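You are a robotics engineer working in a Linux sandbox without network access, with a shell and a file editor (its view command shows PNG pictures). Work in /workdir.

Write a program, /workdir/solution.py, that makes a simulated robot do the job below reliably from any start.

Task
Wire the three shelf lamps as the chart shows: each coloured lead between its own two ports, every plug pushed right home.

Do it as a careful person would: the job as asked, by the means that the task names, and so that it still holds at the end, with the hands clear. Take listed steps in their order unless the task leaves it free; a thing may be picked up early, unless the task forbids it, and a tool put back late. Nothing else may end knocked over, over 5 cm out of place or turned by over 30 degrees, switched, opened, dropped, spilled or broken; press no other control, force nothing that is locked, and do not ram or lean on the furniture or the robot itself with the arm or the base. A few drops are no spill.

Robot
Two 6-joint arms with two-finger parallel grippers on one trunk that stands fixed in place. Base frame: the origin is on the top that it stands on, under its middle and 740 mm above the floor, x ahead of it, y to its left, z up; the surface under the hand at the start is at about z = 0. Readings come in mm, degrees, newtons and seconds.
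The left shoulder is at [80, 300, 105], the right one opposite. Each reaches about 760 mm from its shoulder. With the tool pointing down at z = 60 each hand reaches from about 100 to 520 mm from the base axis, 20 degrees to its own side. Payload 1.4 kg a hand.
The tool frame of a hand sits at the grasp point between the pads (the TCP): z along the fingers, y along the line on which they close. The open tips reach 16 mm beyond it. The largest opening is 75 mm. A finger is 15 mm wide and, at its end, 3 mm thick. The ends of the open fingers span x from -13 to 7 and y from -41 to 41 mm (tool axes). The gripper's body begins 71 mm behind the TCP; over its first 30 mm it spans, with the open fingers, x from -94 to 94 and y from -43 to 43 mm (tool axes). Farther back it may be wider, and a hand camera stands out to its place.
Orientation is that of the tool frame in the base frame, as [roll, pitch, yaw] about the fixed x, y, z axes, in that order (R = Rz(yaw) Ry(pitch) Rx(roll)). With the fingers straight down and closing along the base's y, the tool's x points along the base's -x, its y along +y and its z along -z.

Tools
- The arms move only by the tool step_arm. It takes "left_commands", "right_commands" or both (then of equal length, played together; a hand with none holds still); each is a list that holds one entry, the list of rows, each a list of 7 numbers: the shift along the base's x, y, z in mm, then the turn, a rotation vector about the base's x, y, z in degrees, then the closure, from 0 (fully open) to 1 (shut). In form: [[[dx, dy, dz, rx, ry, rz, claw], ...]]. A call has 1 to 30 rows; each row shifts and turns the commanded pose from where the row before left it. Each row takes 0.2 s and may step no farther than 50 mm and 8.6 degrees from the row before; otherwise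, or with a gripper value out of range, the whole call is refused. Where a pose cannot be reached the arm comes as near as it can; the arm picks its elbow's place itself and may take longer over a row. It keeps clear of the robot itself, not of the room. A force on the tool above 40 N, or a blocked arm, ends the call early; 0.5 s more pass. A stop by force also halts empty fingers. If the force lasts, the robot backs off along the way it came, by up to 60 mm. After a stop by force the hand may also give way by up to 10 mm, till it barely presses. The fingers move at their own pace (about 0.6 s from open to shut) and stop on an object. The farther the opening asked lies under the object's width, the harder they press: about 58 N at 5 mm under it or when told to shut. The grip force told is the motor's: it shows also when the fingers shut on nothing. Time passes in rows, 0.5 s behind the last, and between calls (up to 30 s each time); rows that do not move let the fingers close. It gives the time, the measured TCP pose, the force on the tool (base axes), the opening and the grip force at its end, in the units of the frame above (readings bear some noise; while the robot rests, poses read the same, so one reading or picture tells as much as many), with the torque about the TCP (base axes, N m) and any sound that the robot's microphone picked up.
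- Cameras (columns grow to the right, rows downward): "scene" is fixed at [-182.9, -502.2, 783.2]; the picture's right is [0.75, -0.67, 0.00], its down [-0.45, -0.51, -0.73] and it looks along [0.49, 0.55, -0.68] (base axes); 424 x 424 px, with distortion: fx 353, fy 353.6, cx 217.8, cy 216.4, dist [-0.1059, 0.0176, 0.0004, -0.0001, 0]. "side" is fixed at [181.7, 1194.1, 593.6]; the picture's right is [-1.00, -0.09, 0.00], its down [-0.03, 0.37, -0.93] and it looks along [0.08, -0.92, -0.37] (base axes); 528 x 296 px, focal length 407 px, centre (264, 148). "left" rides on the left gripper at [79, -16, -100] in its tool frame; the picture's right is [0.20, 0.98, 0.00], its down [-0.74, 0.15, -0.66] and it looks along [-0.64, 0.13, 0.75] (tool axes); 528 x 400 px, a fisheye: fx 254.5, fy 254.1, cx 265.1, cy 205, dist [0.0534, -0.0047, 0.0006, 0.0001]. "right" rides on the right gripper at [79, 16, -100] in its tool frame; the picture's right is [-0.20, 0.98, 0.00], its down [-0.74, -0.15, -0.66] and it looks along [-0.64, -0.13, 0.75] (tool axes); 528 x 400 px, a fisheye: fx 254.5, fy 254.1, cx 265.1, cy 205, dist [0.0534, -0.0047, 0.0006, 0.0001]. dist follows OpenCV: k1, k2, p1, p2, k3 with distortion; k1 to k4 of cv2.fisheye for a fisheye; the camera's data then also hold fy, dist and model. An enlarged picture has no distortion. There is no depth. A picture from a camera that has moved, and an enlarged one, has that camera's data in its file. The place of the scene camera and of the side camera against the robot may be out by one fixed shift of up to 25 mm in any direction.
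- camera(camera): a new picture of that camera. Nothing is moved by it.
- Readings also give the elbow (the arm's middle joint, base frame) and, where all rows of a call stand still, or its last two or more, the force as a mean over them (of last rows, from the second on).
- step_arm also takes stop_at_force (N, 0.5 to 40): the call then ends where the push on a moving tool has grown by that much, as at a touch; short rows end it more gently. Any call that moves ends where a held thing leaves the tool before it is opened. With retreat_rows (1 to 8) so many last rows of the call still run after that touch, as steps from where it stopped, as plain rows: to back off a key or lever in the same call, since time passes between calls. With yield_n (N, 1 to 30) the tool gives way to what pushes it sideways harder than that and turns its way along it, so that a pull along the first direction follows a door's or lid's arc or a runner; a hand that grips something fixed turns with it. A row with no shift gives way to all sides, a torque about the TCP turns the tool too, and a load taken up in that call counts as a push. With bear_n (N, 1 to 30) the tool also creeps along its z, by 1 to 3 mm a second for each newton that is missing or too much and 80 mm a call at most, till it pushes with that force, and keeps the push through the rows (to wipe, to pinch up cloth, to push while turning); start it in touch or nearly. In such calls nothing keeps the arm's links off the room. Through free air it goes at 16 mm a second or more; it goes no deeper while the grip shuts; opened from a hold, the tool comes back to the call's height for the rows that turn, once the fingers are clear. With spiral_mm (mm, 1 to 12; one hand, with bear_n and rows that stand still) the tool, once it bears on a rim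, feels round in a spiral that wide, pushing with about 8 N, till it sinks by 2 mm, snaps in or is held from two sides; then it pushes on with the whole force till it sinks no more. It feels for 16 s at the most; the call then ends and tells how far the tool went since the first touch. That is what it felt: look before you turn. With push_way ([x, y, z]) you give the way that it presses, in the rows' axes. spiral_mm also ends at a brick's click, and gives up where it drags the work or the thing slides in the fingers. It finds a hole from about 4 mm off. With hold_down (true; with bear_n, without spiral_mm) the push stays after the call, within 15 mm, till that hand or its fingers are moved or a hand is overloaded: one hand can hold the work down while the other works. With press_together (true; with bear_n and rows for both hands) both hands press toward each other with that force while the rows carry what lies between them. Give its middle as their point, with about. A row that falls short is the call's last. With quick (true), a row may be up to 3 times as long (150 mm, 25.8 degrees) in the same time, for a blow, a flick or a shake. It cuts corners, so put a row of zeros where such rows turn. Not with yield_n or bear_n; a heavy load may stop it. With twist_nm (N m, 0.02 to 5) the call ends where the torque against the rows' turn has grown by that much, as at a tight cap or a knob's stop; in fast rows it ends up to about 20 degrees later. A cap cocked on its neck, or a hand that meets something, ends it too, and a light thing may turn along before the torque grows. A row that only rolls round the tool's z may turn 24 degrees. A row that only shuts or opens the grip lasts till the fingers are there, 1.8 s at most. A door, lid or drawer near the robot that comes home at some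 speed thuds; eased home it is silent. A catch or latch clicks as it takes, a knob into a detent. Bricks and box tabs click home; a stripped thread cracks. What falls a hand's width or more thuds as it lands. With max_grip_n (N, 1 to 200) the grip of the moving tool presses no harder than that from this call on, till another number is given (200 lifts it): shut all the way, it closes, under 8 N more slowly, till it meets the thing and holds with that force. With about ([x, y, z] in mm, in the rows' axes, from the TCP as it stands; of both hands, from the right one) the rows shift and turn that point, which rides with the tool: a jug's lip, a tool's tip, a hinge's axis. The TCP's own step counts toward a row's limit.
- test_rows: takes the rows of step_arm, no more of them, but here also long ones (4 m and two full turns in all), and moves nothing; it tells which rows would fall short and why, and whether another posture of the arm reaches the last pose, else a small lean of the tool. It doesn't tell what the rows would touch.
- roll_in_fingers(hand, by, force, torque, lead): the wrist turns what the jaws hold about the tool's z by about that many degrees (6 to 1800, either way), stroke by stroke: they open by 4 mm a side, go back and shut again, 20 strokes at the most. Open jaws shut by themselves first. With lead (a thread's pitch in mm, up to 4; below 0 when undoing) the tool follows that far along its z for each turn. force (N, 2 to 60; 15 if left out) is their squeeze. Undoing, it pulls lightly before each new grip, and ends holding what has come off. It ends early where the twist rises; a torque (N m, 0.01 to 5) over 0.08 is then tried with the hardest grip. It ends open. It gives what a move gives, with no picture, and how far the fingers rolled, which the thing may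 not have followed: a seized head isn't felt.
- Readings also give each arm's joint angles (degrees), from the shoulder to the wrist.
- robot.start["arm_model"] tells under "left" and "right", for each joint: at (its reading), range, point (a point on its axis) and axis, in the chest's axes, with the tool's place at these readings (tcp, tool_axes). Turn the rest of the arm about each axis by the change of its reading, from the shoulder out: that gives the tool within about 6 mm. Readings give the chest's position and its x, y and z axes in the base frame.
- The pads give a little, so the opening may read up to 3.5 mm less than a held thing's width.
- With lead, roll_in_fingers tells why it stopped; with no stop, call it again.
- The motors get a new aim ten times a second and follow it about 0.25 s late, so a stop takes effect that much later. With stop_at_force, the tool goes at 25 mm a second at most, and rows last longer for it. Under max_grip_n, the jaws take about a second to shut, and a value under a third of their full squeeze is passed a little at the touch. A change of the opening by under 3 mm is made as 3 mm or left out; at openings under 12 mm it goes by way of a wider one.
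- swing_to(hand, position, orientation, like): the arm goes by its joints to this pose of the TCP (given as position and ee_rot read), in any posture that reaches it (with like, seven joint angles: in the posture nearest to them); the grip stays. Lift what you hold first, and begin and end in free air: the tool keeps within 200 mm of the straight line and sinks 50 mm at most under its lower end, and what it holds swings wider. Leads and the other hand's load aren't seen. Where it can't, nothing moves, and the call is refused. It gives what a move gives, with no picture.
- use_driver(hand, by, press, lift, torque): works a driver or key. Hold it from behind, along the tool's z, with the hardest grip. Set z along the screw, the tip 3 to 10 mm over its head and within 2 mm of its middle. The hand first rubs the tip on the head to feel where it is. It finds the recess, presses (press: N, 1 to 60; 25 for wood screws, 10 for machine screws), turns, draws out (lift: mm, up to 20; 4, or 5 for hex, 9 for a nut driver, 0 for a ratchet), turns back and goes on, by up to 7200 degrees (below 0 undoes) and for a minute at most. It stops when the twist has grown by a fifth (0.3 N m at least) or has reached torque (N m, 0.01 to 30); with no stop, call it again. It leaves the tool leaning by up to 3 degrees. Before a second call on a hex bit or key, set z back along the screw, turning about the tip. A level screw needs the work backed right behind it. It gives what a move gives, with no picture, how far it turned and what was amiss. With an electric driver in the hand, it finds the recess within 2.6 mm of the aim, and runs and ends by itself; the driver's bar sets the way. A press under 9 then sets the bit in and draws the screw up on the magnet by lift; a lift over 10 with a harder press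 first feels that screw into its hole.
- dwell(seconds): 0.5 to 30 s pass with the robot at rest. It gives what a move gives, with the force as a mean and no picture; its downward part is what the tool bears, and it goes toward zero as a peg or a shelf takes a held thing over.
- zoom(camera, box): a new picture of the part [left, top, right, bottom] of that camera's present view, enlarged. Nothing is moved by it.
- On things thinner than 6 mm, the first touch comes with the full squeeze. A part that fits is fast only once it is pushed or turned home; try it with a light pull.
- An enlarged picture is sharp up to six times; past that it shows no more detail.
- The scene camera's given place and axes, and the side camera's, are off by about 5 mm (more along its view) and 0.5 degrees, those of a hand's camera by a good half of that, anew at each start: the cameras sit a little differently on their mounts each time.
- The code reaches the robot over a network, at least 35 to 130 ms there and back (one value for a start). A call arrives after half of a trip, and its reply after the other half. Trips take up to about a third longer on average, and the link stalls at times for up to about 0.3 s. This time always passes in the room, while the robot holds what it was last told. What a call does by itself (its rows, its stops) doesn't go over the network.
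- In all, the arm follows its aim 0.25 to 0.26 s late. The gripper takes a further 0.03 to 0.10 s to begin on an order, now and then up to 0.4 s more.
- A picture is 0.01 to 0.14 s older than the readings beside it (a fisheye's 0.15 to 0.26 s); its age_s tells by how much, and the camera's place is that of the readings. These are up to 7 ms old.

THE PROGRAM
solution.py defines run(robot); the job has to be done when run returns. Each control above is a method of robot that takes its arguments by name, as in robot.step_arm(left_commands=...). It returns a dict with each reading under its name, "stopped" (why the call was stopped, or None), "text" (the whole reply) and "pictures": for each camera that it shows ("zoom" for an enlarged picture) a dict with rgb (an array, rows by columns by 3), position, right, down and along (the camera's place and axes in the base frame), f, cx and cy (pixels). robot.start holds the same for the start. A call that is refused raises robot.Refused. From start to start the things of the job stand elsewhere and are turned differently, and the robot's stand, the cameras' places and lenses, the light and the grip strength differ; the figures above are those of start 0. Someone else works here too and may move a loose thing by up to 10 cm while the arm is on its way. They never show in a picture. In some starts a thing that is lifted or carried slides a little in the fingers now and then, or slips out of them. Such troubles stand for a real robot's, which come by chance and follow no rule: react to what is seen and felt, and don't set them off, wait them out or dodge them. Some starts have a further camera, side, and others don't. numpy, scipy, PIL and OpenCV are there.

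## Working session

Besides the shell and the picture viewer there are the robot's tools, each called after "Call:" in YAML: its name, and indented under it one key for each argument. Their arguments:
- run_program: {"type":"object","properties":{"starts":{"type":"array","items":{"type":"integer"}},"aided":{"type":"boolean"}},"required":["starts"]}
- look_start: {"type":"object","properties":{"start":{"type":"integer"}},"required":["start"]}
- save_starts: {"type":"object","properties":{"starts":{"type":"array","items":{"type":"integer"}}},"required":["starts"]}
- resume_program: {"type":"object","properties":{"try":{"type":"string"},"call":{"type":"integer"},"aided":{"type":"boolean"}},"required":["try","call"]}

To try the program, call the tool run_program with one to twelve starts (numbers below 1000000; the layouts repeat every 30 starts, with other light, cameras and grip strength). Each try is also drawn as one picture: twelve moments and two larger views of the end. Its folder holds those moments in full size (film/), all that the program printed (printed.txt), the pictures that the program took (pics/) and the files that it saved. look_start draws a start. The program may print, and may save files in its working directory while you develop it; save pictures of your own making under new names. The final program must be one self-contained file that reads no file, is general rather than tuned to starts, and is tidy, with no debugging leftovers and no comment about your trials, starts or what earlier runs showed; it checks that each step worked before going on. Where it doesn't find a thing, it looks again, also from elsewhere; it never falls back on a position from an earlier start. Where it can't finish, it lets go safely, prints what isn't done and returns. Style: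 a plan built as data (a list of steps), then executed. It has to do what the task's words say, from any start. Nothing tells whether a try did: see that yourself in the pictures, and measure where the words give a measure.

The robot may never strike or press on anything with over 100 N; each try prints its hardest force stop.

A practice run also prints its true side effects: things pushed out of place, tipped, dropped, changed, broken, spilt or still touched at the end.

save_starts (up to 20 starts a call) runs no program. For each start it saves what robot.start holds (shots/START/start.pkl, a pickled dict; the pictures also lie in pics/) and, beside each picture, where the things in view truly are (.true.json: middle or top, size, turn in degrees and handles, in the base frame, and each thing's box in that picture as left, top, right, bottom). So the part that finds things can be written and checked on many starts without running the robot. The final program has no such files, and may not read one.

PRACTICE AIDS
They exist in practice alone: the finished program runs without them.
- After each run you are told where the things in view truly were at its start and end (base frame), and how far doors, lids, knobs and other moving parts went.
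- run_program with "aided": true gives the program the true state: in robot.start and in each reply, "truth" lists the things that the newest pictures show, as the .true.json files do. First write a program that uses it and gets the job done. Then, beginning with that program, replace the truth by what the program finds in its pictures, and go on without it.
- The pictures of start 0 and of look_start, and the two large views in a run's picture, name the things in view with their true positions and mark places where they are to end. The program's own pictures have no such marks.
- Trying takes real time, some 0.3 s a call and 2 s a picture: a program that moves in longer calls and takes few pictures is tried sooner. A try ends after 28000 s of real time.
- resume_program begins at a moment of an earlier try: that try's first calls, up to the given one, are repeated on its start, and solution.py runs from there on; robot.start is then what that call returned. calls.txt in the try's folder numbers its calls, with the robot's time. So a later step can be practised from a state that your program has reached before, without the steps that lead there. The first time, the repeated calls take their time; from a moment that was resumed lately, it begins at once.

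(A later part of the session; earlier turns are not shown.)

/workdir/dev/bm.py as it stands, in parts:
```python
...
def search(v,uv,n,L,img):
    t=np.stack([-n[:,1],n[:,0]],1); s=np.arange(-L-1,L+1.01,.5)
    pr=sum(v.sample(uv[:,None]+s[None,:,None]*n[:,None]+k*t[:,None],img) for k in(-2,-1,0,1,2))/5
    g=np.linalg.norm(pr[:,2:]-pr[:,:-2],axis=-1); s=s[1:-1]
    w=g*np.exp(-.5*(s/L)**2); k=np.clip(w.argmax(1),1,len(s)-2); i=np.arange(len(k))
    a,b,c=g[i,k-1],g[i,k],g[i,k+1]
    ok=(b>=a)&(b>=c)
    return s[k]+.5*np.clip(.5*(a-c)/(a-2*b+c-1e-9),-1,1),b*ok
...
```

View /workdir/dev/v.png

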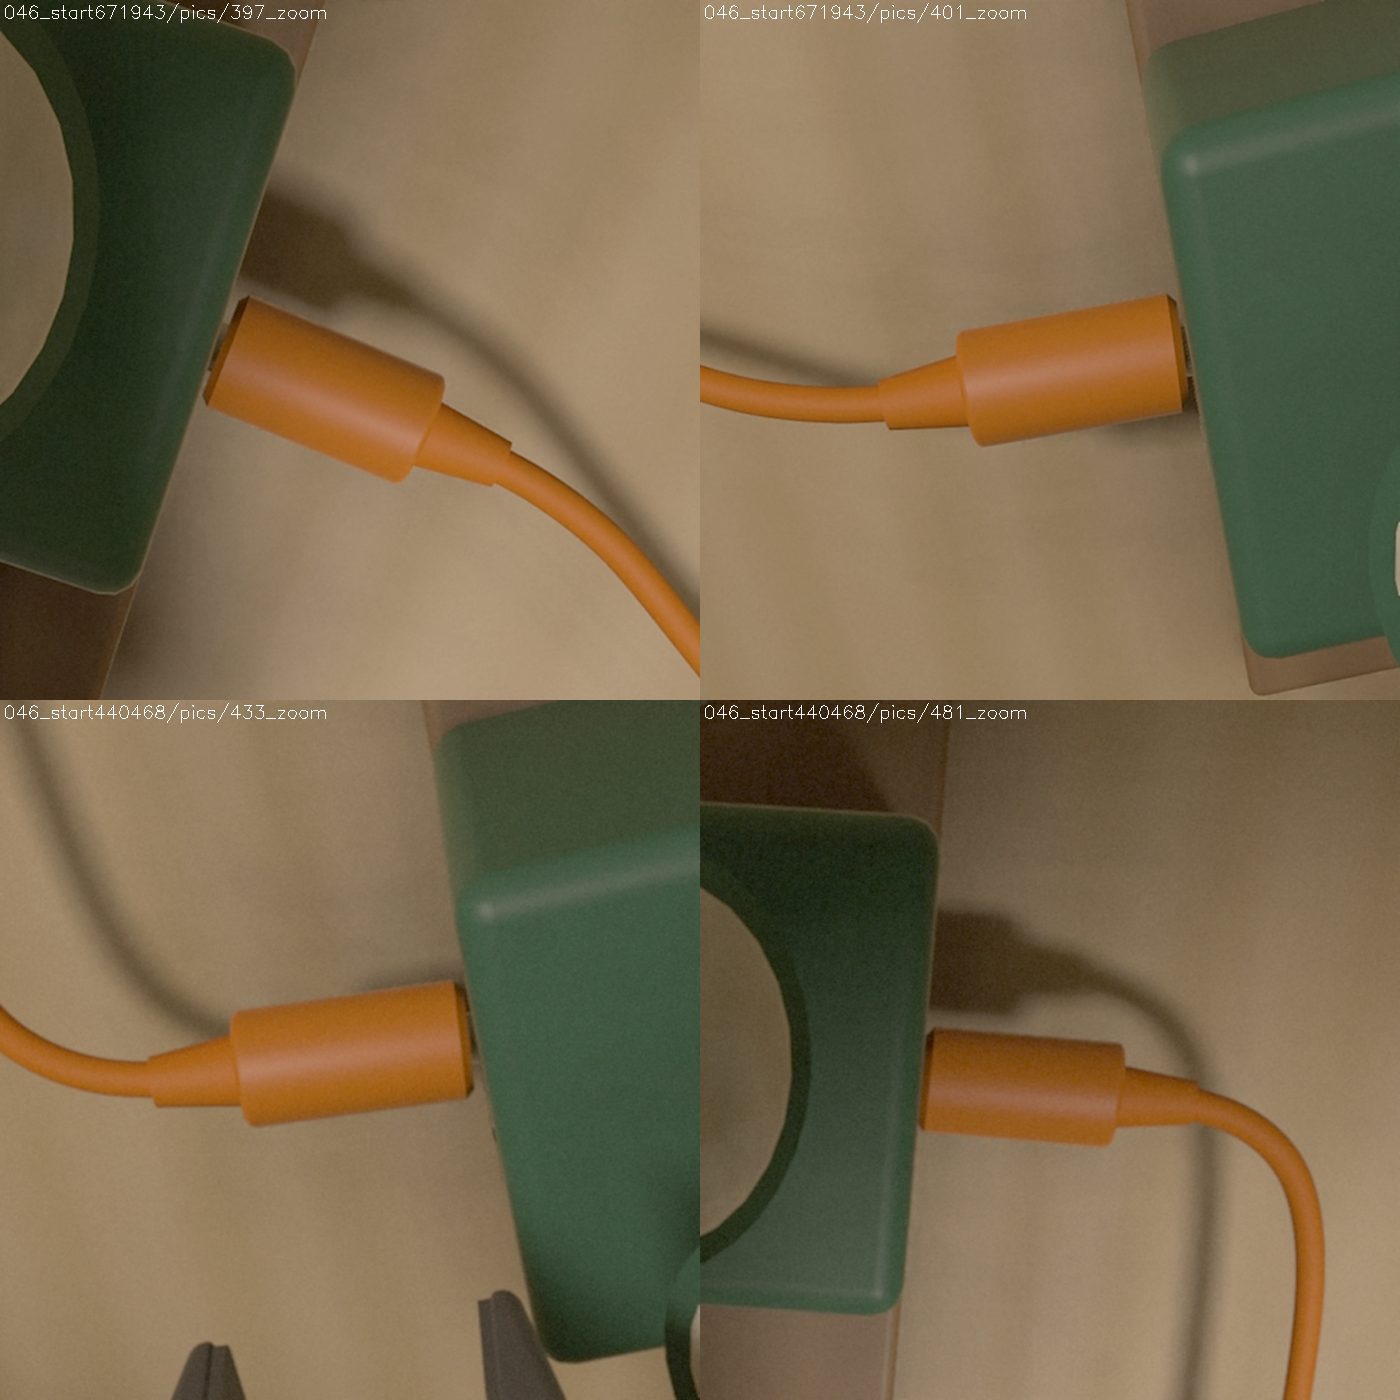

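```bash
cd /workdir; grep -rn "def true_depth" -A14 dev/*.py src/*.py | head -40; cat dev/mk.sh; ls dev/*.py | tr '\n' ' '; echo; grep -h "  check " runs/043_start*/log.txt | head -20
```

```text
dev/dbg.py:19:def true_depth(port):
dev/dbg.py-20-    t = _S['truth']
dev/dbg.py-21-    if not t: return ''
dev/dbg.py-22-    t = t['things'] if isinstance(t, dict) else t
dev/dbg.py-23-    by = -_S['job'].arms[0].base()[1, 3]
dev/dbg.py-24-    return [o['centre'][0] for o in t if 'plug' in o['name'] and o['centre'][2] > 25 and abs(o['centre'][1] - by - PORTS[port]) < 18]
dev/dbg.py-25-_init = Job.__init__
dev/dbg.py-26-def _job_init(self, robot): _init(self, robot); _S['job'] = self
dev/dbg.py-27-Job.__init__ = _job_init
dev/dbg.py-28-class _Spy:
dev/dbg.py-29-    def __init__(s, r): s.r = r; s.start = r.start; s.Refused = r.Refused
dev/dbg.py-30-    def __getattr__(s, k):
dev/dbg.py-31-        def f(**a):
dev/dbg.py-32-            _S['calls'] += 1; L = getattr(s.r, k)(**a)
dev/dbg.py-33-            if L.get('truth'): _S['truth'] = L['truth']
cd /workdir; cat $(LC_ALL=C ls src/*.py) > dev/all.py
grep -v '#dbg$' dev/all.py > dev/S.py
if [ "$1" = final ]; then cp dev/S.py solution.py; elif [ "$1" = dbg ]; then cat dev/all.py dev/dbg.py $2 > solution.py; fi
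dev/S.py dev/S12.py dev/S_old.py dev/all.py dev/an1.py dev/an2.py dev/b1.py dev/b2.py dev/b3.py dev/base.py dev/blackpics.py dev/blackshow.py dev/bm.py dev/chk.py dev/cs.py dev/dbg.py dev/e70.py dev/e71.py dev/e72.py dev/e73.py dev/e74.py dev/e75.py dev/e76.py dev/ed.py dev/ed_both.py dev/ed_end.py dev/ev.py dev/evh.py dev/evs.py dev/f1.py dev/f2.py dev/f3.py dev/f4.py dev/f5.py dev/f6.py dev/f7.py dev/f8.py dev/hold_black.py dev/hold_cmp.py dev/hold_lev.py dev/hold_pick.py dev/hold_pick2.py dev/hold_pick3.py dev/hold_set.py dev/hold_slip.py dev/hold_slip2.py dev/hold_var.py dev/hold_var2.py dev/hshow.py dev/ins.py dev/ins2.py dev/ins3.py dev/ins_err.py dev/ins_stat.py dev/lay.py dev/mkres.py dev/mock.py dev/montage.py dev/ms.py dev/p1.py dev/p2.py dev/r1.py dev/rect.py dev/res.py dev/sh.py dev/show.py dev/sing.py dev/t1.py dev/t10.py dev/t11.py dev/t12.py dev/t13.py dev/t14.py dev/t15.py dev/t16.py dev/t17.py dev/t18.py dev/t2.py dev/t3.py dev/t30.py dev/t31.py dev/t32.py dev/t33.py dev/t34.py dev/t35.py dev/t36.py dev/t37.py dev/t38.py dev/t39.py dev/t4.py dev/t40.py dev/t41.py dev/t42.py dev/t43.py dev/t44.py dev/t45.py dev/t5.py dev/t50.py dev/t51.py dev/t52.py dev/t6.py dev/t60.py dev/t61.py dev/t62.py dev/t7.py dev/t8.py dev/t9.py dev/thread_show.py dev/thread_try.py dev/thread_try2.py dev/thread_try3.py dev/thread_try4.py dev/top_show.py dev/top_try.py dev/tr.py dev/tri.py dev/u.py dev/undef.py dev/vis.py dev/x1.py dev/x2.py dev/x3.py dev/x4.py dev/x5.py dev/x6.py dev/x7.py 
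  834 c448   check green lamp False (np.float64(0.02), np.float64(1.3), np.float64(1.0)) [  2.    1.9 263.6] [427.0]
  837 c451   check white lamp False (np.float64(-0.47), np.float64(0.6), np.float64(1.0)) [  2.6  -1.1 266.3] [427.0]
  840 c454   check splitter 3 False (np.float64(0.39), np.float64(0.0), np.float64(1.0)) [  5.    0.9 226.5] [427.0]
  854 c458   check splitter 3 False (np.float64(-0.55), np.float64(-0.3), np.float64(1.0)) [  4.1 -62.8 154.7] [427.0]
  858 c461   check splitter 2 False (np.float64(-0.67), np.float64(-0.3), np.float64(1.0)) [  2.2 -60.1 159.4] [427.0]
  872 c465   check splitter 1 False (np.float64(0.15), np.float64(-0.2), np.float64(1.0)) [  5.2  10.4 226.7] [427.0]
  872 c466   check splitter in False (np.float64(-0.02), np.float64(0.7), np.float64(0.88)) [  4.9 -29.6 226.7] [427.0]
  884 c470   check brass lamp False (np.float64(0.37), np.float64(-0.4), np.float64(0.94)) [ 10.5  -1.9 255.7] [427.0]
  888 c473   check brass lamp False (np.float64(0.49), np.float64(0.1), np.float64(0.91)) [  6.4   0.4 187. ] [427.0]
  891 c476   check dimmer out False (np.float64(0.01), np.float64(-0.5), np.float64(0.85)) [ 10.    0.5 260.3] [427.0]
  894 c479   check dimmer in False (np.float64(-0.07), np.float64(-0.2), np.float64(1.0)) [  8.1   1.9 262.7] [427.0]
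  906 c483   check power out False (np.float64(-0.28), np.float64(-0.0), np.float64(1.0)) [  2.    6.2 262.8] [427.0]
  607 c345   check power out False (np.float64(0.08), np.float64(0.0), np.float64(1.0)) [  3.8   1.  265.5] [427.0]
  610 c348   check dimmer in False (np.float64(0.37), np.float64(-0.3), np.float64(1.0)) [  7.2   0.7 268.2] [427.0]
  613 c351   check dimmer in False (np.float64(0.25), np.float64(-0.8), np.float64(1.0)) [  4.4 -61.2 229.8] [427.0]
  616 c354   check dimmer out False (np.float64(0.24), np.float64(-0.3), np.float64(1.0)) [  8.8   0.2 259.3] [427.0]
  620 c357   check brass lamp False (np.float64(0.67), np.float64(-0.7), np.float64(0.91)) [  5.1  -0.4 268.1] [427.0]
  623 c360   check brass lamp False (np.float64(2.44), np.float64(-1.5), np.float64(0.81)) [  1.3  -0.2 190.1] [427.0]
  635 c364   check brass lamp False (np.float64(0.06), np.float64(-1.0), np.float64(1.0)) [  1.  182.7 189.9] [427.0]
  635 c365   check brass lamp True (np.float64(0.09), np.float64(-1.0), np.float64(1.0)) [  1.  182.7 189.9] [427.0]
```

```bash
cd /workdir; cat src/b_board.py; sed -n '/^class View/,$p' src/a_base.py; sed -n '/^def fit_plug/,/^def /p' src/d_plug.py; sed -n 1,40p src/d_plug.py
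```

```text
# ---------------------------------------------------------------- the board

PORT_Z = 34.0
PORTS = {"power out": 335, "dimmer in": 242, "dimmer out": 198, "brass lamp": 100, "splitter in": 0,
         "splitter 1": -40, "splitter 2": -80, "splitter 3": -120, "white lamp": -225,
         "green lamp": -340}
BOXES = [((0, y - half, 11.2), (62, y + half, 62), 4.3) for y, half in
         ((335, 37.2), (220, 47.5), (100, 27.5), (-60, 85), (-225, 27.5), (-340, 27.5))]
PLANK = ((0.4, -400, 0), (70, 390, 11.6), 1.0)
Fix = namedtuple("Fix", "frame information share ports")


def port_place(port):
    return np.array([0, PORTS[port], PORT_Z])


def board_edges(spacing=4):
    """Points on the rounded edges of the boxes: core point, direction, side, radius, box."""
    rows = []
    for index, (low, high, radius) in enumerate(BOXES + [PLANK]):
        middle, half = np.add(low, high) / 2, np.subtract(high, low) / 2 - radius
        for axis, along in enumerate(np.eye(3)):
            count = max(1, int(2 * half[axis] / spacing))
            for signs in ((1, 1), (1, -1), (-1, 1), (-1, -1)):
                side = np.insert(signs, axis, 0)
                for share in (2 * np.arange(count) + 1) / count - 1:
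                    rows.append([*middle + half * (side + 0.94 * share * along), *along, *side, radius, index])
    return np.array(rows)


BOARD_EDGES = board_edges()


def board_outline(eye):
    """The outline of the board from this place: points, their directions, outward directions."""
    core, along, side, radius, owner = np.split(BOARD_EDGES, [3, 6, 9, 10], axis=1)
    outward = unit(np.cross(along, core - eye))
    outward *= np.sign((outward * side).sum(1, keepdims=True))
    points = core + radius * outward
    seen = (outward * side > -1e-9).all(1)
    for index, (low, high, _) in enumerate(BOXES + [PLANK]):
        a, b = ((np.add(corner, inset) - eye) / (points - eye + 1e-9) for corner, inset in ((low, .8), (high, -.8)))
        enter, leave = np.minimum(a, b).max(1), np.maximum(a, b).min(1)
        seen &= (enter >= leave) | (enter >= 1) | (owner[:, 0] == index)
    return points[seen], along[seen], outward[seen]


def find_hole(view, frame, place, reach):
    """The pixel of the port's hole within this many mm of its expected place, or None."""
    pitch, rim = 0.25, 22
    half = int(reach / pitch) + rim
    y, z = np.meshgrid(*[np.arange(-half, half + 1) * pitch] * 2)
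    patch = view.sample(view.grey, view.project(place + np.stack([0 * y, y, z], -1), frame))
    radius = np.hypot(*np.meshgrid(*[np.arange(-rim, rim + 1) * pitch] * 2)).astype(np.float32)
    disc = np.clip((radius - 3.0) / 0.8, -0.5, 0.5)
    ring = np.exp(-0.5 * ((radius - 3.3) / 0.45) ** 2) - np.float32(0.3) * (radius < 2.8)
    score = np.maximum(*(cv2.matchTemplate(patch, form, cv2.TM_CCOEFF_NORMED) for form in (disc, ring)))
    _, best, _, (a, b) = cv2.minMaxLoc(score)
    if best < 0.7 or min(a, b) == 0 or max(a, b) == len(score) - 1:
        return None
    offset = np.array([a + summit(*score[b, a - 1:a + 2]), b + summit(*score[b - 1:b + 2, a])])
    return view.project(place + np.r_[0, (offset + rim - half) * pitch], frame)


def fit_board(view, guess, empty, reaches=(8, 5, 3, 2), spread=(4, 4, 4, 1, 1, 1)):
    """The camera's pose from the board's outline and the holes of the empty ports."""
    x, information, share, holes = np.zeros(6), None, 0, {}
    for reach in reaches:
        frame = guess @ twist(x)
        points, along, outward = board_outline(frame[:3, 3])
        pixels, across = view.normals(points, along, outward, frame)
        keep = view.shows(pixels + 3 * across) & view.shows(pixels - 3 * across)
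        keep &= view.scale(points, frame) > 0.6
        if keep.sum() < 30:
            return None
        points, across = points[keep], across[keep]
        found, strength = view.edges(view.root, pixels[keep], across, reach)
        weight = (strength > 0.3) / 1.2
        holes = {}
        for port in empty:
            place = port_place(port)
            scale = view.scale(place, frame)
            if scale > 0.9 and view.shows(view.project(place + 3.5 * np.array([Y, -Y, Z, -Z]), frame)).all():
                hole = find_hole(view, frame, place, max(1.5, reach / scale))
                if hole is not None:
                    holes[port] = hole
        places = np.reshape([port_place(port) for port in holes], (-1, 3))
        centres = np.reshape(list(holes.values()), (-1, 2))

        def errors(step):
            trial = guess @ twist(step)
            outline = ((view.project(points, trial) - found) * across).sum(1) * weight
            return np.r_[outline, np.tile((view.project(places, trial) - centres).ravel(), 12)]

        x, information = solve(errors, x, spread, outlier=reach / 5)
        share = np.mean((np.abs(errors(x)[:len(points)]) < 0.8) & (weight > 0))
    return Fix(guess @ twist(x), information, share, list(holes))


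def search_board(view):
    """The camera's pose when the board may stand anywhere along the table."""
    blurred = cv2.GaussianBlur(view.root, (0, 0), 1.5)
    gx, gy = (cv2.Sobel(blurred, cv2.CV_32F, *order) / 8 for order in ((1, 0), (0, 1)))
    tensor = np.dstack([(gx * gx - gy * gy).sum(2), 2 * (gx * gy).sum(2)])
    tensor /= np.linalg.norm(tensor, axis=2, keepdims=True) + 0.15 ** 2
    tensor[view.hidden > 0] = 0
    guesses = []
    for y in np.arange(-260, 261, 5):
        points, along, outward = board_outline(view.frame[:3, 3] + Y * y)
        near = view.scale(points - Y * y) > 0.6
        points, along, outward = points[near], along[near], outward[near]
        steps = np.arange(-60, 61, 3)
        for yaw in np.arange(-10, 11, 2) if near.sum() > 30 else ():
            frame = pose(view.frame[:3, 3] + Y * y, turn(Z * yaw) @ view.frame[:3, :3])
            _, across = view.normals(points, along, outward, frame)
            doubled = np.stack([across[:, 0] ** 2 - across[:, 1] ** 2, 2 * across.prod(1)], 1)
            seen = view.sample(tensor, view.project(points - steps[:, None, None] * X, frame), outside=0)
            scores = (seen * doubled).sum((1, 2))
            guesses.append((scores.max(), shifted(frame, X * steps[scores.argmax()])))
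    frames = []
    for _, frame in sorted(guesses, key=lambda guess: -guess[0]):
        if len(frames) < 10 and all(np.abs(twist_of(inverse(other) @ frame) / [15, 15, 15, 4, 4, 4]).max() > 1
                                    for other in frames):
            frames.append(frame)
    fixes = [fit_board(view, frame, PORTS, (12, 8, 6, 4, 3, 2), (10, 10, 10, 3, 3, 3)) for frame in frames]
    return max(filter(None, fixes), key=lambda fix: fix.share + 0.1 * len(fix.ports), default=None)
class View:
    """A picture with its lens. `frame` is the camera's pose: x right, y down, z along the view."""

    def __init__(self, picture, frame=None):
        self.rgb = picture["rgb"].astype(np.float32)
        self.focal = np.array([picture["f"], picture.get("fy", picture["f"])])
        self.centre = np.array([picture["cx"], picture["cy"]]) - 0.5
        self.fisheye = picture["dist"] if picture.get("model") == "fisheye" else None
        self.size = np.array(self.rgb.shape[1::-1])
        self.frame = frame
        self.grey = cv2.GaussianBlur(self.rgb.mean(2), (0, 0), 0.5)
        self.root = cv2.GaussianBlur(np.sqrt(self.rgb + 4), (0, 0), 0.8)
        self.hidden = np.zeros(self.rgb.shape[:2], np.float32)
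        if self.fisheye is not None:
            columns, rows = np.meshgrid(*map(np.arange, self.size))
            self.hidden[np.hypot(columns - self.centre[0], rows - self.centre[1]) > 256] = 1

    def project(self, points, frame=None):
        frame = self.frame if frame is None else frame
        ray = (points - frame[:3, 3]) @ frame[:3, :3]
        if self.fisheye is None:
            flat = ray[..., :2] / np.maximum(ray[..., 2:], 1e-3)
        else:
            out = np.hypot(ray[..., 0], ray[..., 1]) + 1e-9
            angle = np.arctan2(out, ray[..., 2])
            angle = angle * np.polyval([*self.fisheye[::-1], 1], angle ** 2)
            flat = ray[..., :2] * (angle / out)[..., None]
        return flat * self.focal + self.centre

    def sample(self, image, pixels, outside=None):
        grid = np.clip(pixels, -9, 9999).astype(np.float32).reshape(-1, pixels.shape[-2], 2)
        border = cv2.BORDER_REPLICATE if outside is None else cv2.BORDER_CONSTANT
        values = cv2.remap(image, grid, None, cv2.INTER_LINEAR, borderMode=border,
                           borderValue=outside or 0)
        return values.reshape(pixels.shape[:-1] + image.shape[2:])

    def shows(self, pixels):
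        return self.sample(self.hidden, pixels, outside=1) < 0.01

    def scale(self, points, frame=None):
        """Pixels to a millimetre at these points."""
        frame = self.frame if frame is None else frame
        ray = points - frame[:3, 3]
        depth = ray @ frame[:3, 2] if self.fisheye is None else np.linalg.norm(ray, axis=-1)
        return self.focal[0] / np.maximum(depth, 10)

    def normals(self, points, along, outward, frame=None):
        """The pixels of outline points and the outline's outward directions in the picture."""
        pixels = self.project(points, frame)
        across = unit(self.project(points + 0.1 * along, frame) - pixels)[:, ::-1] * [1, -1]
        side = ((self.project(points + 0.1 * outward, frame) - pixels) * across).sum(1)
        return pixels, across * np.sign(side)[:, None]

    def edges(self, image, pixels, across, reach):
        """The nearest strong edges along these directions, and their strengths.

        In a grey image only rises count, in a colour image any change.
        """
        steps = np.arange(-np.ceil(reach) - 1.5, np.ceil(reach) + 1.6, 0.5)
        lines = pixels[:, None] + steps[:, None] * across[:, None]
        along = (across[:, ::-1] * [1, -1])[:, None]
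        profile = sum(self.sample(image, lines + k * along) for k in (-1.5, -0.5, 0.5, 1.5)) / 4
        rise, steps = profile[:, 2:] - profile[:, :-2], steps[1:-1]
        rise = np.linalg.norm(rise, axis=2) if rise.ndim == 3 else rise
        peak = (rise[:, 1:-1] >= rise[:, :-2]) & (rise[:, 1:-1] >= rise[:, 2:])
        best = (peak * rise[:, 1:-1] * np.exp(-0.5 * (steps[1:-1] / reach) ** 2)).argmax(1)
        each = np.arange(len(best))
        before, at, after = (rise[each, best + k] for k in range(3))
        offset = steps[best + 1] + 0.5 * summit(before, at, after)
        return pixels + offset[:, None] * across, at * peak[each, best]


def summit(before, at, after):
    """Where the parabola through three evenly spaced values peaks."""
    return np.clip(0.5 * (before - after) / (before - 2 * at + after - 1e-9), -1, 1)
def fit_plug(view, guess, colour, spread, reaches=PLUG_REACHES, any_edge=False):
    """The plug's frame from its outline, and the share of the outline that fits.

    The outline is where its own colour ends or, with any_edge, where there is a change of any kind.
    """
    x, share = np.zeros(6), 0
    image = tints(cv2.GaussianBlur(view.rgb, (0, 0), 0.5 + view.scale(guess[:3, 3]) / 8))
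    for reach in reaches:
        plug = guess @ twist(x)
        camera = inverse(plug) @ view.frame
        scale = view.scale(plug[:3, 3])
        inner = view.project(np.array([(along, side, 0) for along in np.linspace(-5, 5 - BODY, 6)
                                       for side in (-3, 0, 3)]), camera)
        points, along, outward = plug_outline(camera[:3, 3])
        pixels, across = view.normals(points, along, outward, camera)
        keep = view.shows(pixels)
        if keep.sum() < 8 or view.shows(inner).sum() < 3:
            return plug, 0
        own = np.median(view.sample(image, inner)[view.shows(inner)], 0)
        unlike = np.linalg.norm((image - own) * [1, 1, 0.6 if colour == "black" else 0.1], axis=2).astype(np.float32)
        points, across = points[keep], across[keep]
        found, strength = view.edges(image * np.float32([1, 1, 0.7]) if any_edge else unlike, pixels[keep], across,
                                     max(1.5, reach * scale))
        weight = (strength > 0.02) / (0.15 * scale + 0.3)

        def errors(step):
            return ((view.project(points, inverse(guess @ twist(step)) @ view.frame) - found) * across).sum(1) * weight

        x, _ = solve(errors, x, spread, outlier=1 + reach)
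        share = np.mean((np.abs(errors(x)) < 2) & (weight > 0))
    return guess @ twist(x), share


def fit_near_plug(view, guess, colour, spread):


# ---------------------------------------------------------------- the plugs
# A plug's frame lies in the middle of its body's front face, with x toward the tip.

BODY, RADIUS, BARREL, SLEEVE = 26.0, 6.4, 10.0, 10.0
AXIS_Z = 6.5
PLUG_REACHES = (4, 2.5, 1.5, 1, 0.6)        # how far the edges of a plug are looked for, round by round
HUES = {"red": (8, 22), "orange": (-49, 17), "yellow": (-88, 19), "blue": (135, 30)}     # against the table
COLOURS = [*HUES, "black"]


class Plug:
    def __init__(self, colour, frame, score):
        self.colour, self.frame, self.score = colour, frame, score

    @property
    def middle(self):
        return middle_of(self.frame)


def lying(place, heading):
    return pose((place[0], place[1], AXIS_Z), turn(Z * heading))


def middle_of(frame):
    return carry(frame, -X * BODY / 2)


def crosses(eye, points, back, front, radius):
    """Whether the rays from the eye through these points meet a cylinder on the plug's axis."""
    rays = points - eye
    slope = rays[:, 1:] / np.where(np.abs(rays[:, :1]) < 1e-6, 1e-6, rays[:, :1])
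    x = np.clip(eye[0] - slope @ eye[1:] / (slope ** 2).sum(1), back, front)
    return np.linalg.norm(eye[1:] + (x - eye[0])[:, None] * slope, axis=1) < radius


def plug_outline(eye):
    """The outline of body and sleeve from this place in the plug's frame, as in board_outline."""
    sideways = unit(np.cross(X, eye))
```

```bash
cd /workdir; cat dev/dbg.py; cat > dev/ck2.py <<'E'
import glob,re,numpy as np,collections
rows=[]
for f in sorted(glob.glob('runs/0[34]*_start*/log.txt')):
    for l in open(f):
        m=re.search(r'c(\d+)\s+check ([a-z0-9 ]+?) (True|False) \(np.float64\(([-\d.]+)\), np.float64\(([-\d.]+)\), np.float64\(([-\d.]+)\)\) \[(.*?)\] \[([\d.]+)\]',l)
        if m: rows.append((f.split('/')[1],int(m[1]),m[2],m[3]=='True',float(m[4]),float(m[5]),float(m[6]),np.array(m[7].split(),float),float(m[8])))
print(len(rows), collections.Counter(r[0][:3] for r in rows))
for port in sorted({r[2] for r in rows}):
    s=''
    for t in (427,426,425):
        v=np.array([r[4] for r in rows if r[2]==port and r[8]==t and not r[3]])
        if len(v): s+=f' | {t}: n={len(v)} med={np.median(v):.2f} q10={np.quantile(v,.1):.2f} q90={np.quantile(v,.9):.2f}'
    print(f'{port:12}',s)
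for r in rows:
    if r[8]<427 and r[0]>='036': print(r)
E
python dev/ck2.py
```

```text
import pickle, time as _time
np.set_printoptions(precision=1, suppress=True, linewidth=200)
_S = dict(n=0, t=0, calls=0, truth=None, log=open('log.txt', 'w'))
def note(*a):
    print(f"{_S['t']:5.0f} c{_S['calls']}", *a, file=_S['log'], flush=True)
def keep(view, kind, arm, **more):
    _S['n'] += 1; name = f"{_S['n']:03d}{kind}"
    print(f"{_S['t']:5.0f} c{_S['calls']}", '    pic', name, file=_S['log'], flush=True)
    pickle.dump(dict(rgb=view.rgb.astype(np.uint8), f=view.focal[0], fy=view.focal[1], cx=view.centre[0] + .5, cy=view.centre[1] + .5,
                     model='fisheye' if view.fisheye is not None else None, dist=view.fisheye, frame=view.frame, hidden=view.hidden > .5,
                     mount=arm.mount, side=arm.side, gap=arm.opening, held=arm.held, joints=arm.joints, truth=_S['truth'], **more), open(name + '.pkl', 'wb'))
def trace(arm, L):
    _S['t'] = L['time']
    extra = [l for l in L['text'].split('\n') if not l.startswith(('right_', 'chest', 'left_', 'time', 'stops so far')) and 'joints allow' not in l]
    F = L[arm.side + '_contact_force']
    if extra or np.linalg.norm(F) > 14: note('    ~', arm.side[0], arm.tool()[:3, 3], 'F', F, extra or '')
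def true_depth(port):
    t = _S['truth']
    if not t: return ''
    t = t['things'] if isinstance(t, dict) else t
    by = -_S['job'].arms[0].base()[1, 3]
    return [o['centre'][0] for o in t if 'plug' in o['name'] and o['centre'][2] > 25 and abs(o['centre'][1] - by - PORTS[port]) < 18]
_init = Job.__init__
def _job_init(self, robot): _init(self, robot); _S['job'] = self
Job.__init__ = _job_init
class _Spy:
    def __init__(s, r): s.r = r; s.start = r.start; s.Refused = r.Refused
    def __getattr__(s, k):
        def f(**a):
            _S['calls'] += 1; L = getattr(s.r, k)(**a)
            if L.get('truth'): _S['truth'] = L['truth']
            return L
        return f
_run = run
def run(robot): _run(_Spy(robot))
TIME_LIMIT = 1300
_trace = trace
def trace(arm, L):
    _trace(arm, L)
    if L['time'] > 1450: note('CAP'); raise SystemExit
1004 Counter({'043': 216, '035': 194, '040': 187, '036': 146, '031': 77, '042': 74, '033': 63, '034': 30, '038': 17})
brass lamp    | 427: n=131 med=0.25 q10=-0.52 q90=0.83
dimmer in     | 427: n=70 med=0.06 q10=-0.41 q90=0.22 | 426: n=19 med=0.97 q10=0.70 q90=1.19
dimmer out    | 427: n=71 med=-0.02 q10=-0.65 q90=0.15 | 426: n=6 med=0.12 q10=-0.35 q90=0.40
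green lamp    | 427: n=69 med=-0.07 q10=-0.32 q90=0.17 | 426: n=20 med=0.25 q10=-0.22 q90=0.93 | 425: n=3 med=2.10 q10=2.02 q90=2.44
power out     | 427: n=88 med=0.24 q10=-0.35 q90=0.60 | 426: n=1 med=-0.27 q10=-0.27 q90=-0.27 | 425: n=3 med=1.51 q10=1.16 q90=1.61
splitter 1    | 427: n=76 med=-0.30 q10=-0.66 q90=0.12 | 426: n=5 med=-0.38 q10=-0.47 q90=0.30
splitter 2    | 427: n=97 med=-0.11 q10=-0.60 q90=0.40 | 426: n=5 med=0.73 q10=-0.02 q90=0.80
splitter 3    | 427: n=73 med=-0.28 q10=-0.71 q90=0.29 | 426: n=12 med=0.15 q10=-0.53 q90=0.66 | 425: n=3 med=0.98 q10=0.88 q90=1.42
splitter in   | 427: n=78 med=-0.30 q10=-0.70 q90=0.07 | 426: n=6 med=-0.11 q10=-0.45 q90=0.36
white lamp    | 427: n=77 med=-0.07 q10=-0.55 q90=0.13 | 426: n=6 med=0.15 q10=-0.09 q90=0.58
('036_start169199', 450, 'power out', False, -0.27, 0.0, 1.0, array([  1.8,   6.3, 224.5]), 426.0)
('036_start380461', 415, 'green lamp', False, -0.1, 1.5, 1.0, array([  2.1,  -4.5, 268. ]), 426.0)
('036_start472733', 341, 'white lamp', False, 0.96, 0.3, 1.0, array([  7.6,   1.5, 262.1]), 426.0)
('036_start472733', 345, 'white lamp', False, 0.12, 0.8, 1.0, array([  1.3,  -3. , 186.3]), 426.0)
('036_start472733', 349, 'white lamp', False, 0.21, -0.0, 1.0, array([ -0. ,  62.5, 187.5]), 426.0)
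('036_start472733', 368, 'dimmer in', False, 0.14, -0.2, 1.0, array([ 11. ,  -0.3, 266.3]), 426.0)
('036_start65998', 428, 'green lamp', False, 0.39, 2.5, 1.0, array([ 2.100e+00, -2.000e-01,  2.654e+02]), 426.0)
('036_start65998', 431, 'green lamp', False, -0.07, 2.7, 1.0, array([  1.9,   0.7, 187.1]), 426.0)
('036_start65998', 437, 'splitter 3', False, -0.22, 0.9, 1.0, array([  4.2,   0.5, 270. ]), 426.0)
('036_start777804', 351, 'green lamp', False, 0.1, 1.9, 1.0, array([  1.2,  -2.6, 267.2]), 426.0)
('036_start777804', 355, 'white lamp', False, 0.19, 0.5, 1.0, array([  6.5,   2.9, 262.3]), 426.0)
('036_start777804', 427, 'white lamp', False, -0.03, 0.5, 1.0, array([ 11.5,   1.4, 261. ]), 426.0)
('036_start777804', 430, 'green lamp', False, 0.32, 1.9, 1.0, array([  6.6,   1.7, 226.2]), 426.0)
('036_start777804', 433, 'green lamp', False, 0.24, 2.3, 1.0, array([  6.3,  65.2, 181.6]), 426.0)
('036_start868713', 344, 'green lamp', False, 3.12, 2.8, 1.0, array([  4.5,  -2.8, 261.2]), 423.0)
('036_start868713', 348, 'green lamp', False, 3.07, 2.3, 1.0, array([  1.6,   3.5, 190.2]), 423.0)
('036_start868713', 351, 'green lamp', False, 3.44, 2.1, 1.0, array([  4.4,  63. , 180.8]), 423.0)
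('036_start868713', 354, 'green lamp', True, 3.69, 2.3, 0.95, array([  6.4,  95.7, 184.4]), 423.0)
('036_start868713', 374, 'splitter 3', False, 0.22, 1.2, 1.0, array([  2.5,   3.1, 226.4]), 426.0)
('038_start126270', 276, 'brass lamp', False, 3.19, 0.0, 0.94, array([  4.4,  -3.5, 226.9]), 424.0)
('038_start126270', 279, 'brass lamp', False, 3.18, 0.1, 0.94, array([  5. ,  -3.6, 230.4]), 424.0)
('038_start126270', 282, 'brass lamp', False, 3.22, 0.1, 0.94, array([  4.7,  -3.3, 232. ]), 424.0)
('040_start180570', 550, 'green lamp', False, -0.31, 1.4, 1.0, array([  4.2,  -3.5, 265.4]), 426.0)
('040_start248334', 351, 'splitter 1', False, 0.32, -1.4, 1.0, array([  2.3, -39.4, 223.3]), 426.0)
('040_start248334', 355, 'splitter 1', False, -0.42, -0.5, 0.91, array([  4.3,  -2.4, 268. ]), 426.0)
('040_start697528', 577, 'splitter 3', False, 0.43, 0.1, 1.0, array([  5.4,   1.7, 270.1]), 426.0)
('040_start697528', 581, 'splitter 3', False, -0.57, 0.3, 1.0, array([   2.6, -122. ,  154.9]), 426.0)
('040_start697528', 582, 'splitter 2', False, 0.09, -2.9, 0.97, array([   2.6, -162. ,  154.9]), 426.0)
('040_start697528', 636, 'splitter 2', False, -0.09, -0.2, 0.88, array([  1.4,  68.2, 155.8]), 426.0)
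('040_start697528', 640, 'splitter 3', False, 0.31, -0.0, 1.0, array([  4.2,   4.1, 268.6]), 426.0)
('040_start697528', 644, 'splitter 3', False, -0.7, 0.9, 1.0, array([   4.1, -119.4,  154.8]), 426.0)
('040_start805722', 455, 'green lamp', False, 3.11, 0.9, 1.0, array([  2.2,  -4.6, 263.2]), 423.0)
('040_start805722', 459, 'green lamp', False, 2.92, 0.4, 1.0, array([  1.8,   2.9, 193. ]), 423.0)
('040_start805722', 462, 'green lamp', False, 3.41, 0.4, 1.0, array([  5.7,  62.8, 187.5]), 423.0)
('040_start805722', 465, 'green lamp', True, 3.57, 0.7, 0.97, array([  7.2,  94. , 181.1]), 423.0)
('040_start805722', 483, 'splitter 3', False, 0.14, 0.5, 1.0, array([  2.4,   2.6, 264.3]), 426.0)
('040_start815317', 544, 'dimmer out', False, 0.34, 0.3, 0.85, array([  8.3,   3.7, 263.1]), 426.0)
('040_start815317', 547, 'dimmer out', False, -0.45, 0.1, 0.88, array([  2.9,   0.3, 188.2]), 426.0)
('040_start838772', 558, 'splitter 2', False, 0.78, -0.5, 0.91, array([  4. ,   2.9, 230.3]), 426.0)
('040_start838772', 561, 'splitter 2', False, 0.82, -0.3, 0.94, array([  5.8, 121.9, 144.6]), 426.0)
('040_start838772', 564, 'splitter 2', False, 0.73, -0.2, 0.94, array([  6.6,  59.6, 177. ]), 426.0)
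('040_start838772', 567, 'splitter 2', True, -0.37, -0.6, 0.97, array([  5.1, 122.7, 154. ]), 426.0)
('042_start559094', 422, 'dimmer in', False, 0.73, -0.1, 1.0, array([ 11.6,  -4.1, 265.5]), 426.0)
('042_start559094', 425, 'dimmer in', False, 0.92, -0.5, 1.0, array([  8.2,  -2.7, 188. ]), 426.0)
('042_start559094', 428, 'dimmer in', False, 0.76, -0.9, 1.0, array([  7.7, -62.6, 191.2]), 426.0)
('042_start559094', 431, 'dimmer in', True, 0.46, -0.8, 1.0, array([  5.2, -90.6, 189.2]), 426.0)
('042_start740718', 371, 'green lamp', False, -0.21, 1.5, 1.0, array([  2.7,  -4.1, 262.7]), 426.0)
('042_start740718', 383, 'splitter in', False, 0.51, 0.8, 1.0, array([ -1.8, -36.9, 274.7]), 426.0)
('042_start740718', 387, 'splitter in', False, -0.17, -2.2, 1.0, array([  5. , 121.7, 154.3]), 426.0)
('043_start452259', 431, 'splitter 3', False, 0.76, 0.3, 1.0, array([  7. ,   4.6, 263.5]), 426.0)
('043_start452259', 434, 'splitter 3', False, 0.16, 0.7, 1.0, array([  3.5,   4.8, 187. ]), 426.0)
('043_start452259', 437, 'splitter 3', False, 0.68, 0.5, 1.0, array([  5.2,  59. , 189.7]), 426.0)
('043_start547124', 654, 'splitter in', False, 0.21, 0.4, 0.76, array([ -1.8, -36.2, 267.4]), 426.0)
('043_start547124', 658, 'splitter in', True, 10.54, -3.1, 0.52, array([   9.2, -116.7,  185. ]), 426.0)
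('043_start547124', 672, 'dimmer out', False, -0.25, -0.4, 0.97, array([  4.6,   2.1, 228.3]), 426.0)
('043_start547124', 675, 'dimmer in', False, 0.93, -1.3, 1.0, array([ 11.6,   1.4, 264.6]), 426.0)
('043_start547124', 678, 'dimmer in', False, 1.04, -1.5, 1.0, array([  6.6,   0.9, 190.8]), 426.0)
('043_start547124', 681, 'dimmer in', False, 0.76, -1.5, 1.0, array([  4.9, -62.5, 193.2]), 426.0)
('043_start547124', 684, 'dimmer in', True, 0.39, -0.6, 1.0, array([  2.8, -91.6, 193.2]), 426.0)
('043_start547124', 701, 'power out', False, 1.51, -1.7, 1.0, array([ 4.300e+00, -1.000e-01,  2.642e+02]), 425.0)
('043_start547124', 704, 'power out', False, 1.07, -1.8, 1.0, array([  1.5,  -2.1, 186.7]), 425.0)
('043_start547124', 707, 'power out', False, 1.64, -1.7, 1.0, array([  6.8, -62.4, 182.4]), 425.0)
('043_start547124', 710, 'power out', True, 1.3, -1.3, 1.0, array([  5.8, -94. , 183. ]), 425.0)
('043_start679833', 525, 'splitter 3', False, -0.09, 1.2, 1.0, array([  1.3,   3.3, 225.8]), 426.0)
('043_start679833', 532, 'green lamp', False, 2.52, 2.7, 1.0, array([ -0.9,  -5.6, 262.2]), 425.0)
('043_start679833', 536, 'green lamp', False, 2.0, 2.5, 1.0, array([  0.3,   1.2, 185. ]), 425.0)
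('043_start679833', 539, 'green lamp', False, 2.1, 2.2, 1.0, array([  5.4,  61.3, 181.7]), 425.0)
('043_start679833', 542, 'green lamp', True, 2.38, 2.3, 1.0, array([  7.6,  94.8, 181. ]), 425.0)
('043_start679833', 564, 'splitter 3', False, -0.05, 0.8, 1.0, array([  1.3,   3.3, 227.2]), 426.0)
('043_start816745', 343, 'green lamp', False, 0.89, 0.5, 1.0, array([ -0.8,  -2.9, 228. ]), 426.0)
('043_start816745', 347, 'green lamp', False, 0.29, 0.4, 1.0, array([  1.1,  62.6, 182.4]), 426.0)
('043_start816745', 351, 'green lamp', False, 1.26, 0.4, 1.0, array([ -2.1,  -5.9, 228.5]), 426.0)
('043_start816745', 355, 'green lamp', True, 0.25, 0.3, 1.0, array([  1.3,  93.7, 187.4]), 426.0)
('043_start82424', 452, 'dimmer in', False, 0.98, -0.3, 1.0, array([ 15. ,   2.1, 263.7]), 426.0)
('043_start82424', 455, 'dimmer in', False, 1.01, -0.4, 1.0, array([ 10.3,   0.3, 189. ]), 426.0)
('043_start82424', 458, 'dimmer in', False, 1.08, -1.5, 1.0, array([ 10.4, -61. , 190. ]), 426.0)
('043_start82424', 461, 'dimmer in', True, 0.73, -1.6, 1.0, array([  8.1, -88.2, 191.6]), 426.0)
('043_start846104', 546, 'splitter 1', False, -0.5, 0.6, 1.0, array([  4.5,   3.2, 258.6]), 426.0)
('043_start846104', 547, 'splitter in', False, -0.56, 2.1, 0.82, array([  4.4, -36.8, 258.6]), 426.0)
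('043_start846104', 579, 'dimmer in', False, 0.71, -0.3, 1.0, array([ 13.4,  -1.4, 265. ]), 426.0)
('043_start846104', 582, 'dimmer in', False, 0.65, -0.5, 1.0, array([  8.1,  -0.8, 188.7]), 426.0)
('043_start846104', 585, 'dimmer in', False, 0.76, -0.8, 1.0, array([  7.5, -61.7, 192.3]), 426.0)
('043_start846104', 588, 'dimmer in', True, 0.51, -0.9, 1.0, array([  5.3, -91.2, 188.4]), 426.0)
('043_start846104', 617, 'splitter in', False, -0.05, 2.4, 0.91, array([  3.5,   2.4, 266.7]), 426.0)
('043_start846104', 620, 'splitter 1', False, 0.26, 0.4, 1.0, array([ 12.2,  -0.3, 262.2]), 426.0)
```

```bash
cd /workdir; sed -n 286,482p src/h_job.py
```

```text
    def open_ports(self):
        """The ports that still want a plug, lead by lead. The plug that is ahead on a lead's way goes first."""
        wanted = [port for port in PORTS if port not in self.seated]
        colours = list(dict.fromkeys(self.wiring[port] for port in wanted))
        clashes = {pair: self.clash(*pair) for pair in permutations(colours, 2)}
        best = min(permutations(colours), key=lambda order: sum(clashes[pair] for pair in combinations(order, 2)))
        ports = []
        for colour in best:
            ends = self.open_ends(colour)
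            leftward = sum(PORTS[port] - plug.middle[1] for port, plug in product(ends, self.loose(colour))) > 0
            ports += ends if leftward else ends[::-1]
        return ports

    # ---- taking a plug

    def inspect(self, plug):
        """Look at a plug from close above. Gives it as it lies now and the cables around it, or None."""
        view = self.look_down_on(plug.middle, plug.colour)
        if view is None:
            return None
        near = [other for other in view.plugs
                if other.colour == plug.colour and distance(other.middle, plug.middle) < 30]
        plug = min(near, key=lambda other: distance(other.middle, plug.middle), default=plug)
        self.sightings = [other for other in self.sightings if other is not plug]
        close = self.close_up(self.active, carry(plug.frame, -X * 22), 140)
        frame, score = refind_plug(close, plug.frame, plug.colour)
        cables = cables_around(close, frame, plug.colour, self.tied())
        keep(close, "t", self.active, plug=frame, guess=plug.frame, colour=plug.colour, cables=cables, tied=self.tied(), table=self.table[self.active.side])  #dbg
        note("  top", frame[:2, 3], round(heading_of(frame)), round(score, 2), cables[0].sum(), cables[1].sum())  #dbg
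        if score < 0.55:
            self.last_seen[plug.colour] = plug.middle
            return None
        self.sightings.insert(0, Plug(plug.colour, frame, score))
        return self.sightings[0], cables

    def locate(self, port):
        """A loose plug for this port, freshly seen from close above, and the cables around it.

        The left plug is kept for the left port, so that the lead gets no loop.
        """
        colour, missed, found = self.wiring[port], [], None
        side = (1 if port == self.ends(colour)[0] else -1) * (1 if self.failures[port] % 4 < 3 else -1)
        grid = [np.array([x, y, 0.]) for x in (-120, -240) for y in range(-450, 451, 150)]
        for _ in range(len(grid) + 6):
            known = [plug for plug in self.loose(colour) if sum(distance(plug.middle, old) < 15 for old in missed) < 2]
            plug = max(known, key=lambda plug: side * plug.middle[1], default=None)
            if found and (plug is None or side * (plug.middle - found[0].middle)[1] < 20):
                return found
            if plug is not None:
                found = self.inspect(plug)
                missed.append(plug.middle)
            elif grid:
                grid.sort(key=lambda spot: distance(spot, self.last_seen.get(colour, port_place(port))))
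                self.look_down_on(grid.pop(0), colour)
        raise Hidden(f"no loose {colour} plug was found")

    def fits(self, arm, held, port, room=2, margin=2, bend=0):
        """Whether this arm, with its elbow bent so far, can put a plug that it holds like this into the port."""
        stances = (stance(arm, seated_frame(port, depth) @ inverse(held), OPEN, self.seated, room, margin)
                   for depth in (0, -30))
        return all(joints is not None and joints[2] > bend for joints in stances)

    def grasps(self, frame, pinches, port):
        """The ways to take a plug that lies like this, those that lead straight to the port first."""
        arms = self.nearest_arms(frame[:3, 3], port_place(port))
        bends = (90, 75, 45)[:2 + (self.failures[port] > 2)]
        direct = [(Grasp(arm, pinch, lean, 0, True), bend) for pinch in pinches[:4] for bend in bends
                  for leans in (LEANS[:3], LEANS[3:]) for arm in arms for lean in leans]
        others = [(Grasp(arm, pinch, lean, swivel), 0) for swivel in (0, 180, 25, -25, 205, 155) for pinch in pinches
                  for arm in arms for lean in (20, 0, 35, -20, -35) if swivel % 180 == 0 or pinch.gap == OPEN]
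        uses = Counter(arm for other, arm, _ in self.laid if other == port)
        others.sort(key=lambda other: uses[other[0].arm] // 2)
        for grasp, bend in direct + others:
            there = frame @ pose(Y * grasp.pinch.side)
            tool = grasp_pose(there, grasp)
            if self.clear_at(grasp.arm, tool, widest(grasp.pinch), (0 * Z, 70 * Z)) and (
                    not grasp.direct or self.fits(grasp.arm, inverse(tool) @ there, port, 4, 8, bend)):
                yield grasp

    def pinch_plug(self, grasp, frame, colour, anyway=True):
        """Bring the open fingers down round a plug, shut them, and note how it sits there."""
        arm, tool = grasp.arm, grasp_pose(frame, grasp)
        for _ in range(2):
            self.descend(arm, tool)
            view = self.close_up(arm, middle_of(frame), 55)
            closer, share = fit_near_plug(view, frame, colour, (1.5, 3, 1, 0.01, 2.5, 5))
            keep(view, "g", arm, plug=closer, guess=frame, colour=colour)  #dbg
            note("  between", twist_of(inverse(frame) @ closer), round(share, 2))  #dbg
            frame = closer if share > 0.5 else frame
            tool = grasp_pose(frame, grasp)
            slid = (arm.tool() - tool)[:3, 3] @ frame[:3, 0]
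            tilted = turn_of(tool[:3, :3].T @ arm.tool()[:3, :3])[1]
            if abs(slid) < 3.5 and abs(tilted) < 7 or share < 0.7 or not self.clear_at(
                    arm, tool, grasp.pinch.gap, [0 * Z], self.seated):
                break
        if not anyway and cable_between(view, arm.tool(), arm.opening, colour):
            raise Trouble(f"another cable runs between the fingers and the {colour} plug")
        held = inverse(arm.tool()) @ frame
        along, across = unit(held[:3, 0] * [1, 0, 1]), np.sign(held[1, 1]) * Y
        arm.held = pose(held[:3, 3] * [1, 0, 1], np.column_stack([along, across, np.cross(along, across)]))
        arm.grip(0)
        note("  shut", arm.opening)  #dbg
        if not 9 < arm.opening < 12.8:
            raise Trouble(f"the fingers did not shut on the {colour} plug alone")

    def rake(self, grasp, frame):
        """Open the fingers over a plug's back to push the cables off it, and draw it between them to this frame."""
        arm, pinch = grasp.arm, grasp.pinch
        for tips, gap in ((15.5, widest(pinch)), (7.5, 14)):
            self.descend(arm, grasp_pose(frame, grasp._replace(pinch=pinch._replace(tips=tips))))
            arm.grip(gap)
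            keep(arm.zoom(middle_of(frame), 90), "b", arm)  #dbg
        arm.grip(pinch.gap)

    def take(self, plug, grasp, anyway):
        arm, frame, beside = grasp.arm, plug.frame, pose(Y * grasp.pinch.side)
        self.hover(arm, grasp_pose(frame @ beside, grasp), 0 if grasp.pinch.side else grasp.pinch.gap)
        view = self.close_up(arm, middle_of(frame), 70)
        seen, score = refind_plug(view, frame, plug.colour)
        keep(view, "v", arm, plug=seen, guess=frame, colour=plug.colour, table=self.table[arm.side])  #dbg
        note("  hover", twist_of(inverse(frame) @ seen), round(score, 2))  #dbg
        if score < (0.15 if grasp.pinch.side else 0.35):
            raise Trouble(f"the {plug.colour} plug is no longer there")
        frame = (blend(frame, seen, 0.7) if score > 0.6 else frame) @ beside
        if grasp.pinch.side:
            self.rake(grasp, frame)
        self.pinch_plug(grasp, frame, plug.colour, anyway)
        self.carried = plug.colour
        self.sightings = [old for old in self.sightings
                          if old.colour != plug.colour or distance(old.middle, plug.middle) > 25]

    def lift_clear(self, arm, aside, anyway):
        """Lift the held plug, first drawing it aside from under the cables that lie over it."""
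        down, back = arm.tool(), -(arm.tool() @ arm.held)[:3, 0] * [1, 1, 0]
        for last, shift in enumerate((aside, aside + 25 * back)):
            if shift.any():
                note("  draw out", shift)  #dbg
                with suppress(Short):
                    arm.move(shifted(down, shift + Z * 3), 8)
            low = shifted(down, (arm.tool() - down)[:3, 3] * [1, 1, 0] + Z * 3)
            arm.move(shifted(low, Z * 32), 12)
            view = self.masked(self.measure_hold(arm))
            if not cable_on_top(view, arm.tool() @ arm.held, self.carried, self.tied()) or anyway and last:
                return
            note("  cable on top")  #dbg
            with suppress(Short):
                arm.move(low, 10)
        raise Trouble(f"another cable lies over the {self.carried} plug")

    def measure_hold(self, arm):
        """Put right how the plug sits in the fingers, where it may have slid. Gives the picture."""
        if arm.opening < 8:
            raise Trouble(f"the {self.carried} plug slipped out")
        guess = arm.tool() @ arm.held
        view = self.close_up(arm, middle_of(guess), 55)
        for slide in (0, -6, 6):
            frame, share = fit_near_plug(view, guess @ pose(X * slide), self.carried, (2, 0.5, 2, 0.01, 3, 1.2))
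            view.fitted = share > (0.7 if slide else 0.55)
            if view.fitted:
                arm.held = inverse(arm.tool()) @ frame
                break
        keep(view, "h", arm, plug=arm.tool() @ arm.held, guess=guess, colour=self.carried, table=self.table[arm.side])  #dbg
        note("  hold", twist_of(inverse(guess) @ arm.tool() @ arm.held), round(share, 2), slide)  #dbg
        return view

    # ---- putting it down

    def resting_places(self, grasp, port):
        """Free spots that the hand can lay its plug on, the best first: the plug's frame and the tool's pose."""
        arm, colour, goal = grasp.arm, self.carried, port_place(port)
        here = (arm.tool() @ arm.held)[:3, 3]
        hoops = [self.ends(other) for other in self.tied() - {colour}]

        def cost(frame):
            middle = middle_of(frame)
            crowd = sum(bell(distance(middle, plug.middle), 35) for plug in self.sightings)
            crowd += sum(bell(distance(middle, place), 50) for other, _, place in self.laid if other == port)
            crowd += sum(bell(hoop_depth(ends, middle), 25) for ends in hoops)
            return 0.4 * distance(middle, goal) + 0.2 * distance(middle, here) + abs(heading_of(frame)) + 150 * crowd

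        frames = [lying((x, y), heading) for x in (-100, -130, -165, -200) for y in np.arange(-300, 301, 30) + goal[1]
                  for heading in range(-150, 181, 30)
                  if all(distance(np.array([x, y]), end) < 290 for end in self.anchors(colour))]
        for frame in sorted(frames, key=cost)[:500]:
            tool = shifted(grasp_pose(frame, grasp), Z * 2)
            joints = arm.joints_for(tool)
            if joints is not None and not arm.chain.cramped(joints) and all(
                    stance(arm, shifted(tool, Z * up), OPEN, self.seated, 6) is not None for up in (0, 70)):
                yield frame, tool

    def lay_aside(self, grasp, port):
        """Lay the held plug where it can be taken straight to its port, even if its cable swings it round."""
        arm, colour, here = grasp.arm, self.carried, grasp.arm.tool() @ grasp.arm.held
        choices = []
        for frame, tool in self.resting_places(grasp._replace(swivel=180 * round(grasp.swivel / 180)), port):
            trail = (frame - here)[:3, 3] + 100 * here[:3, 0]
```

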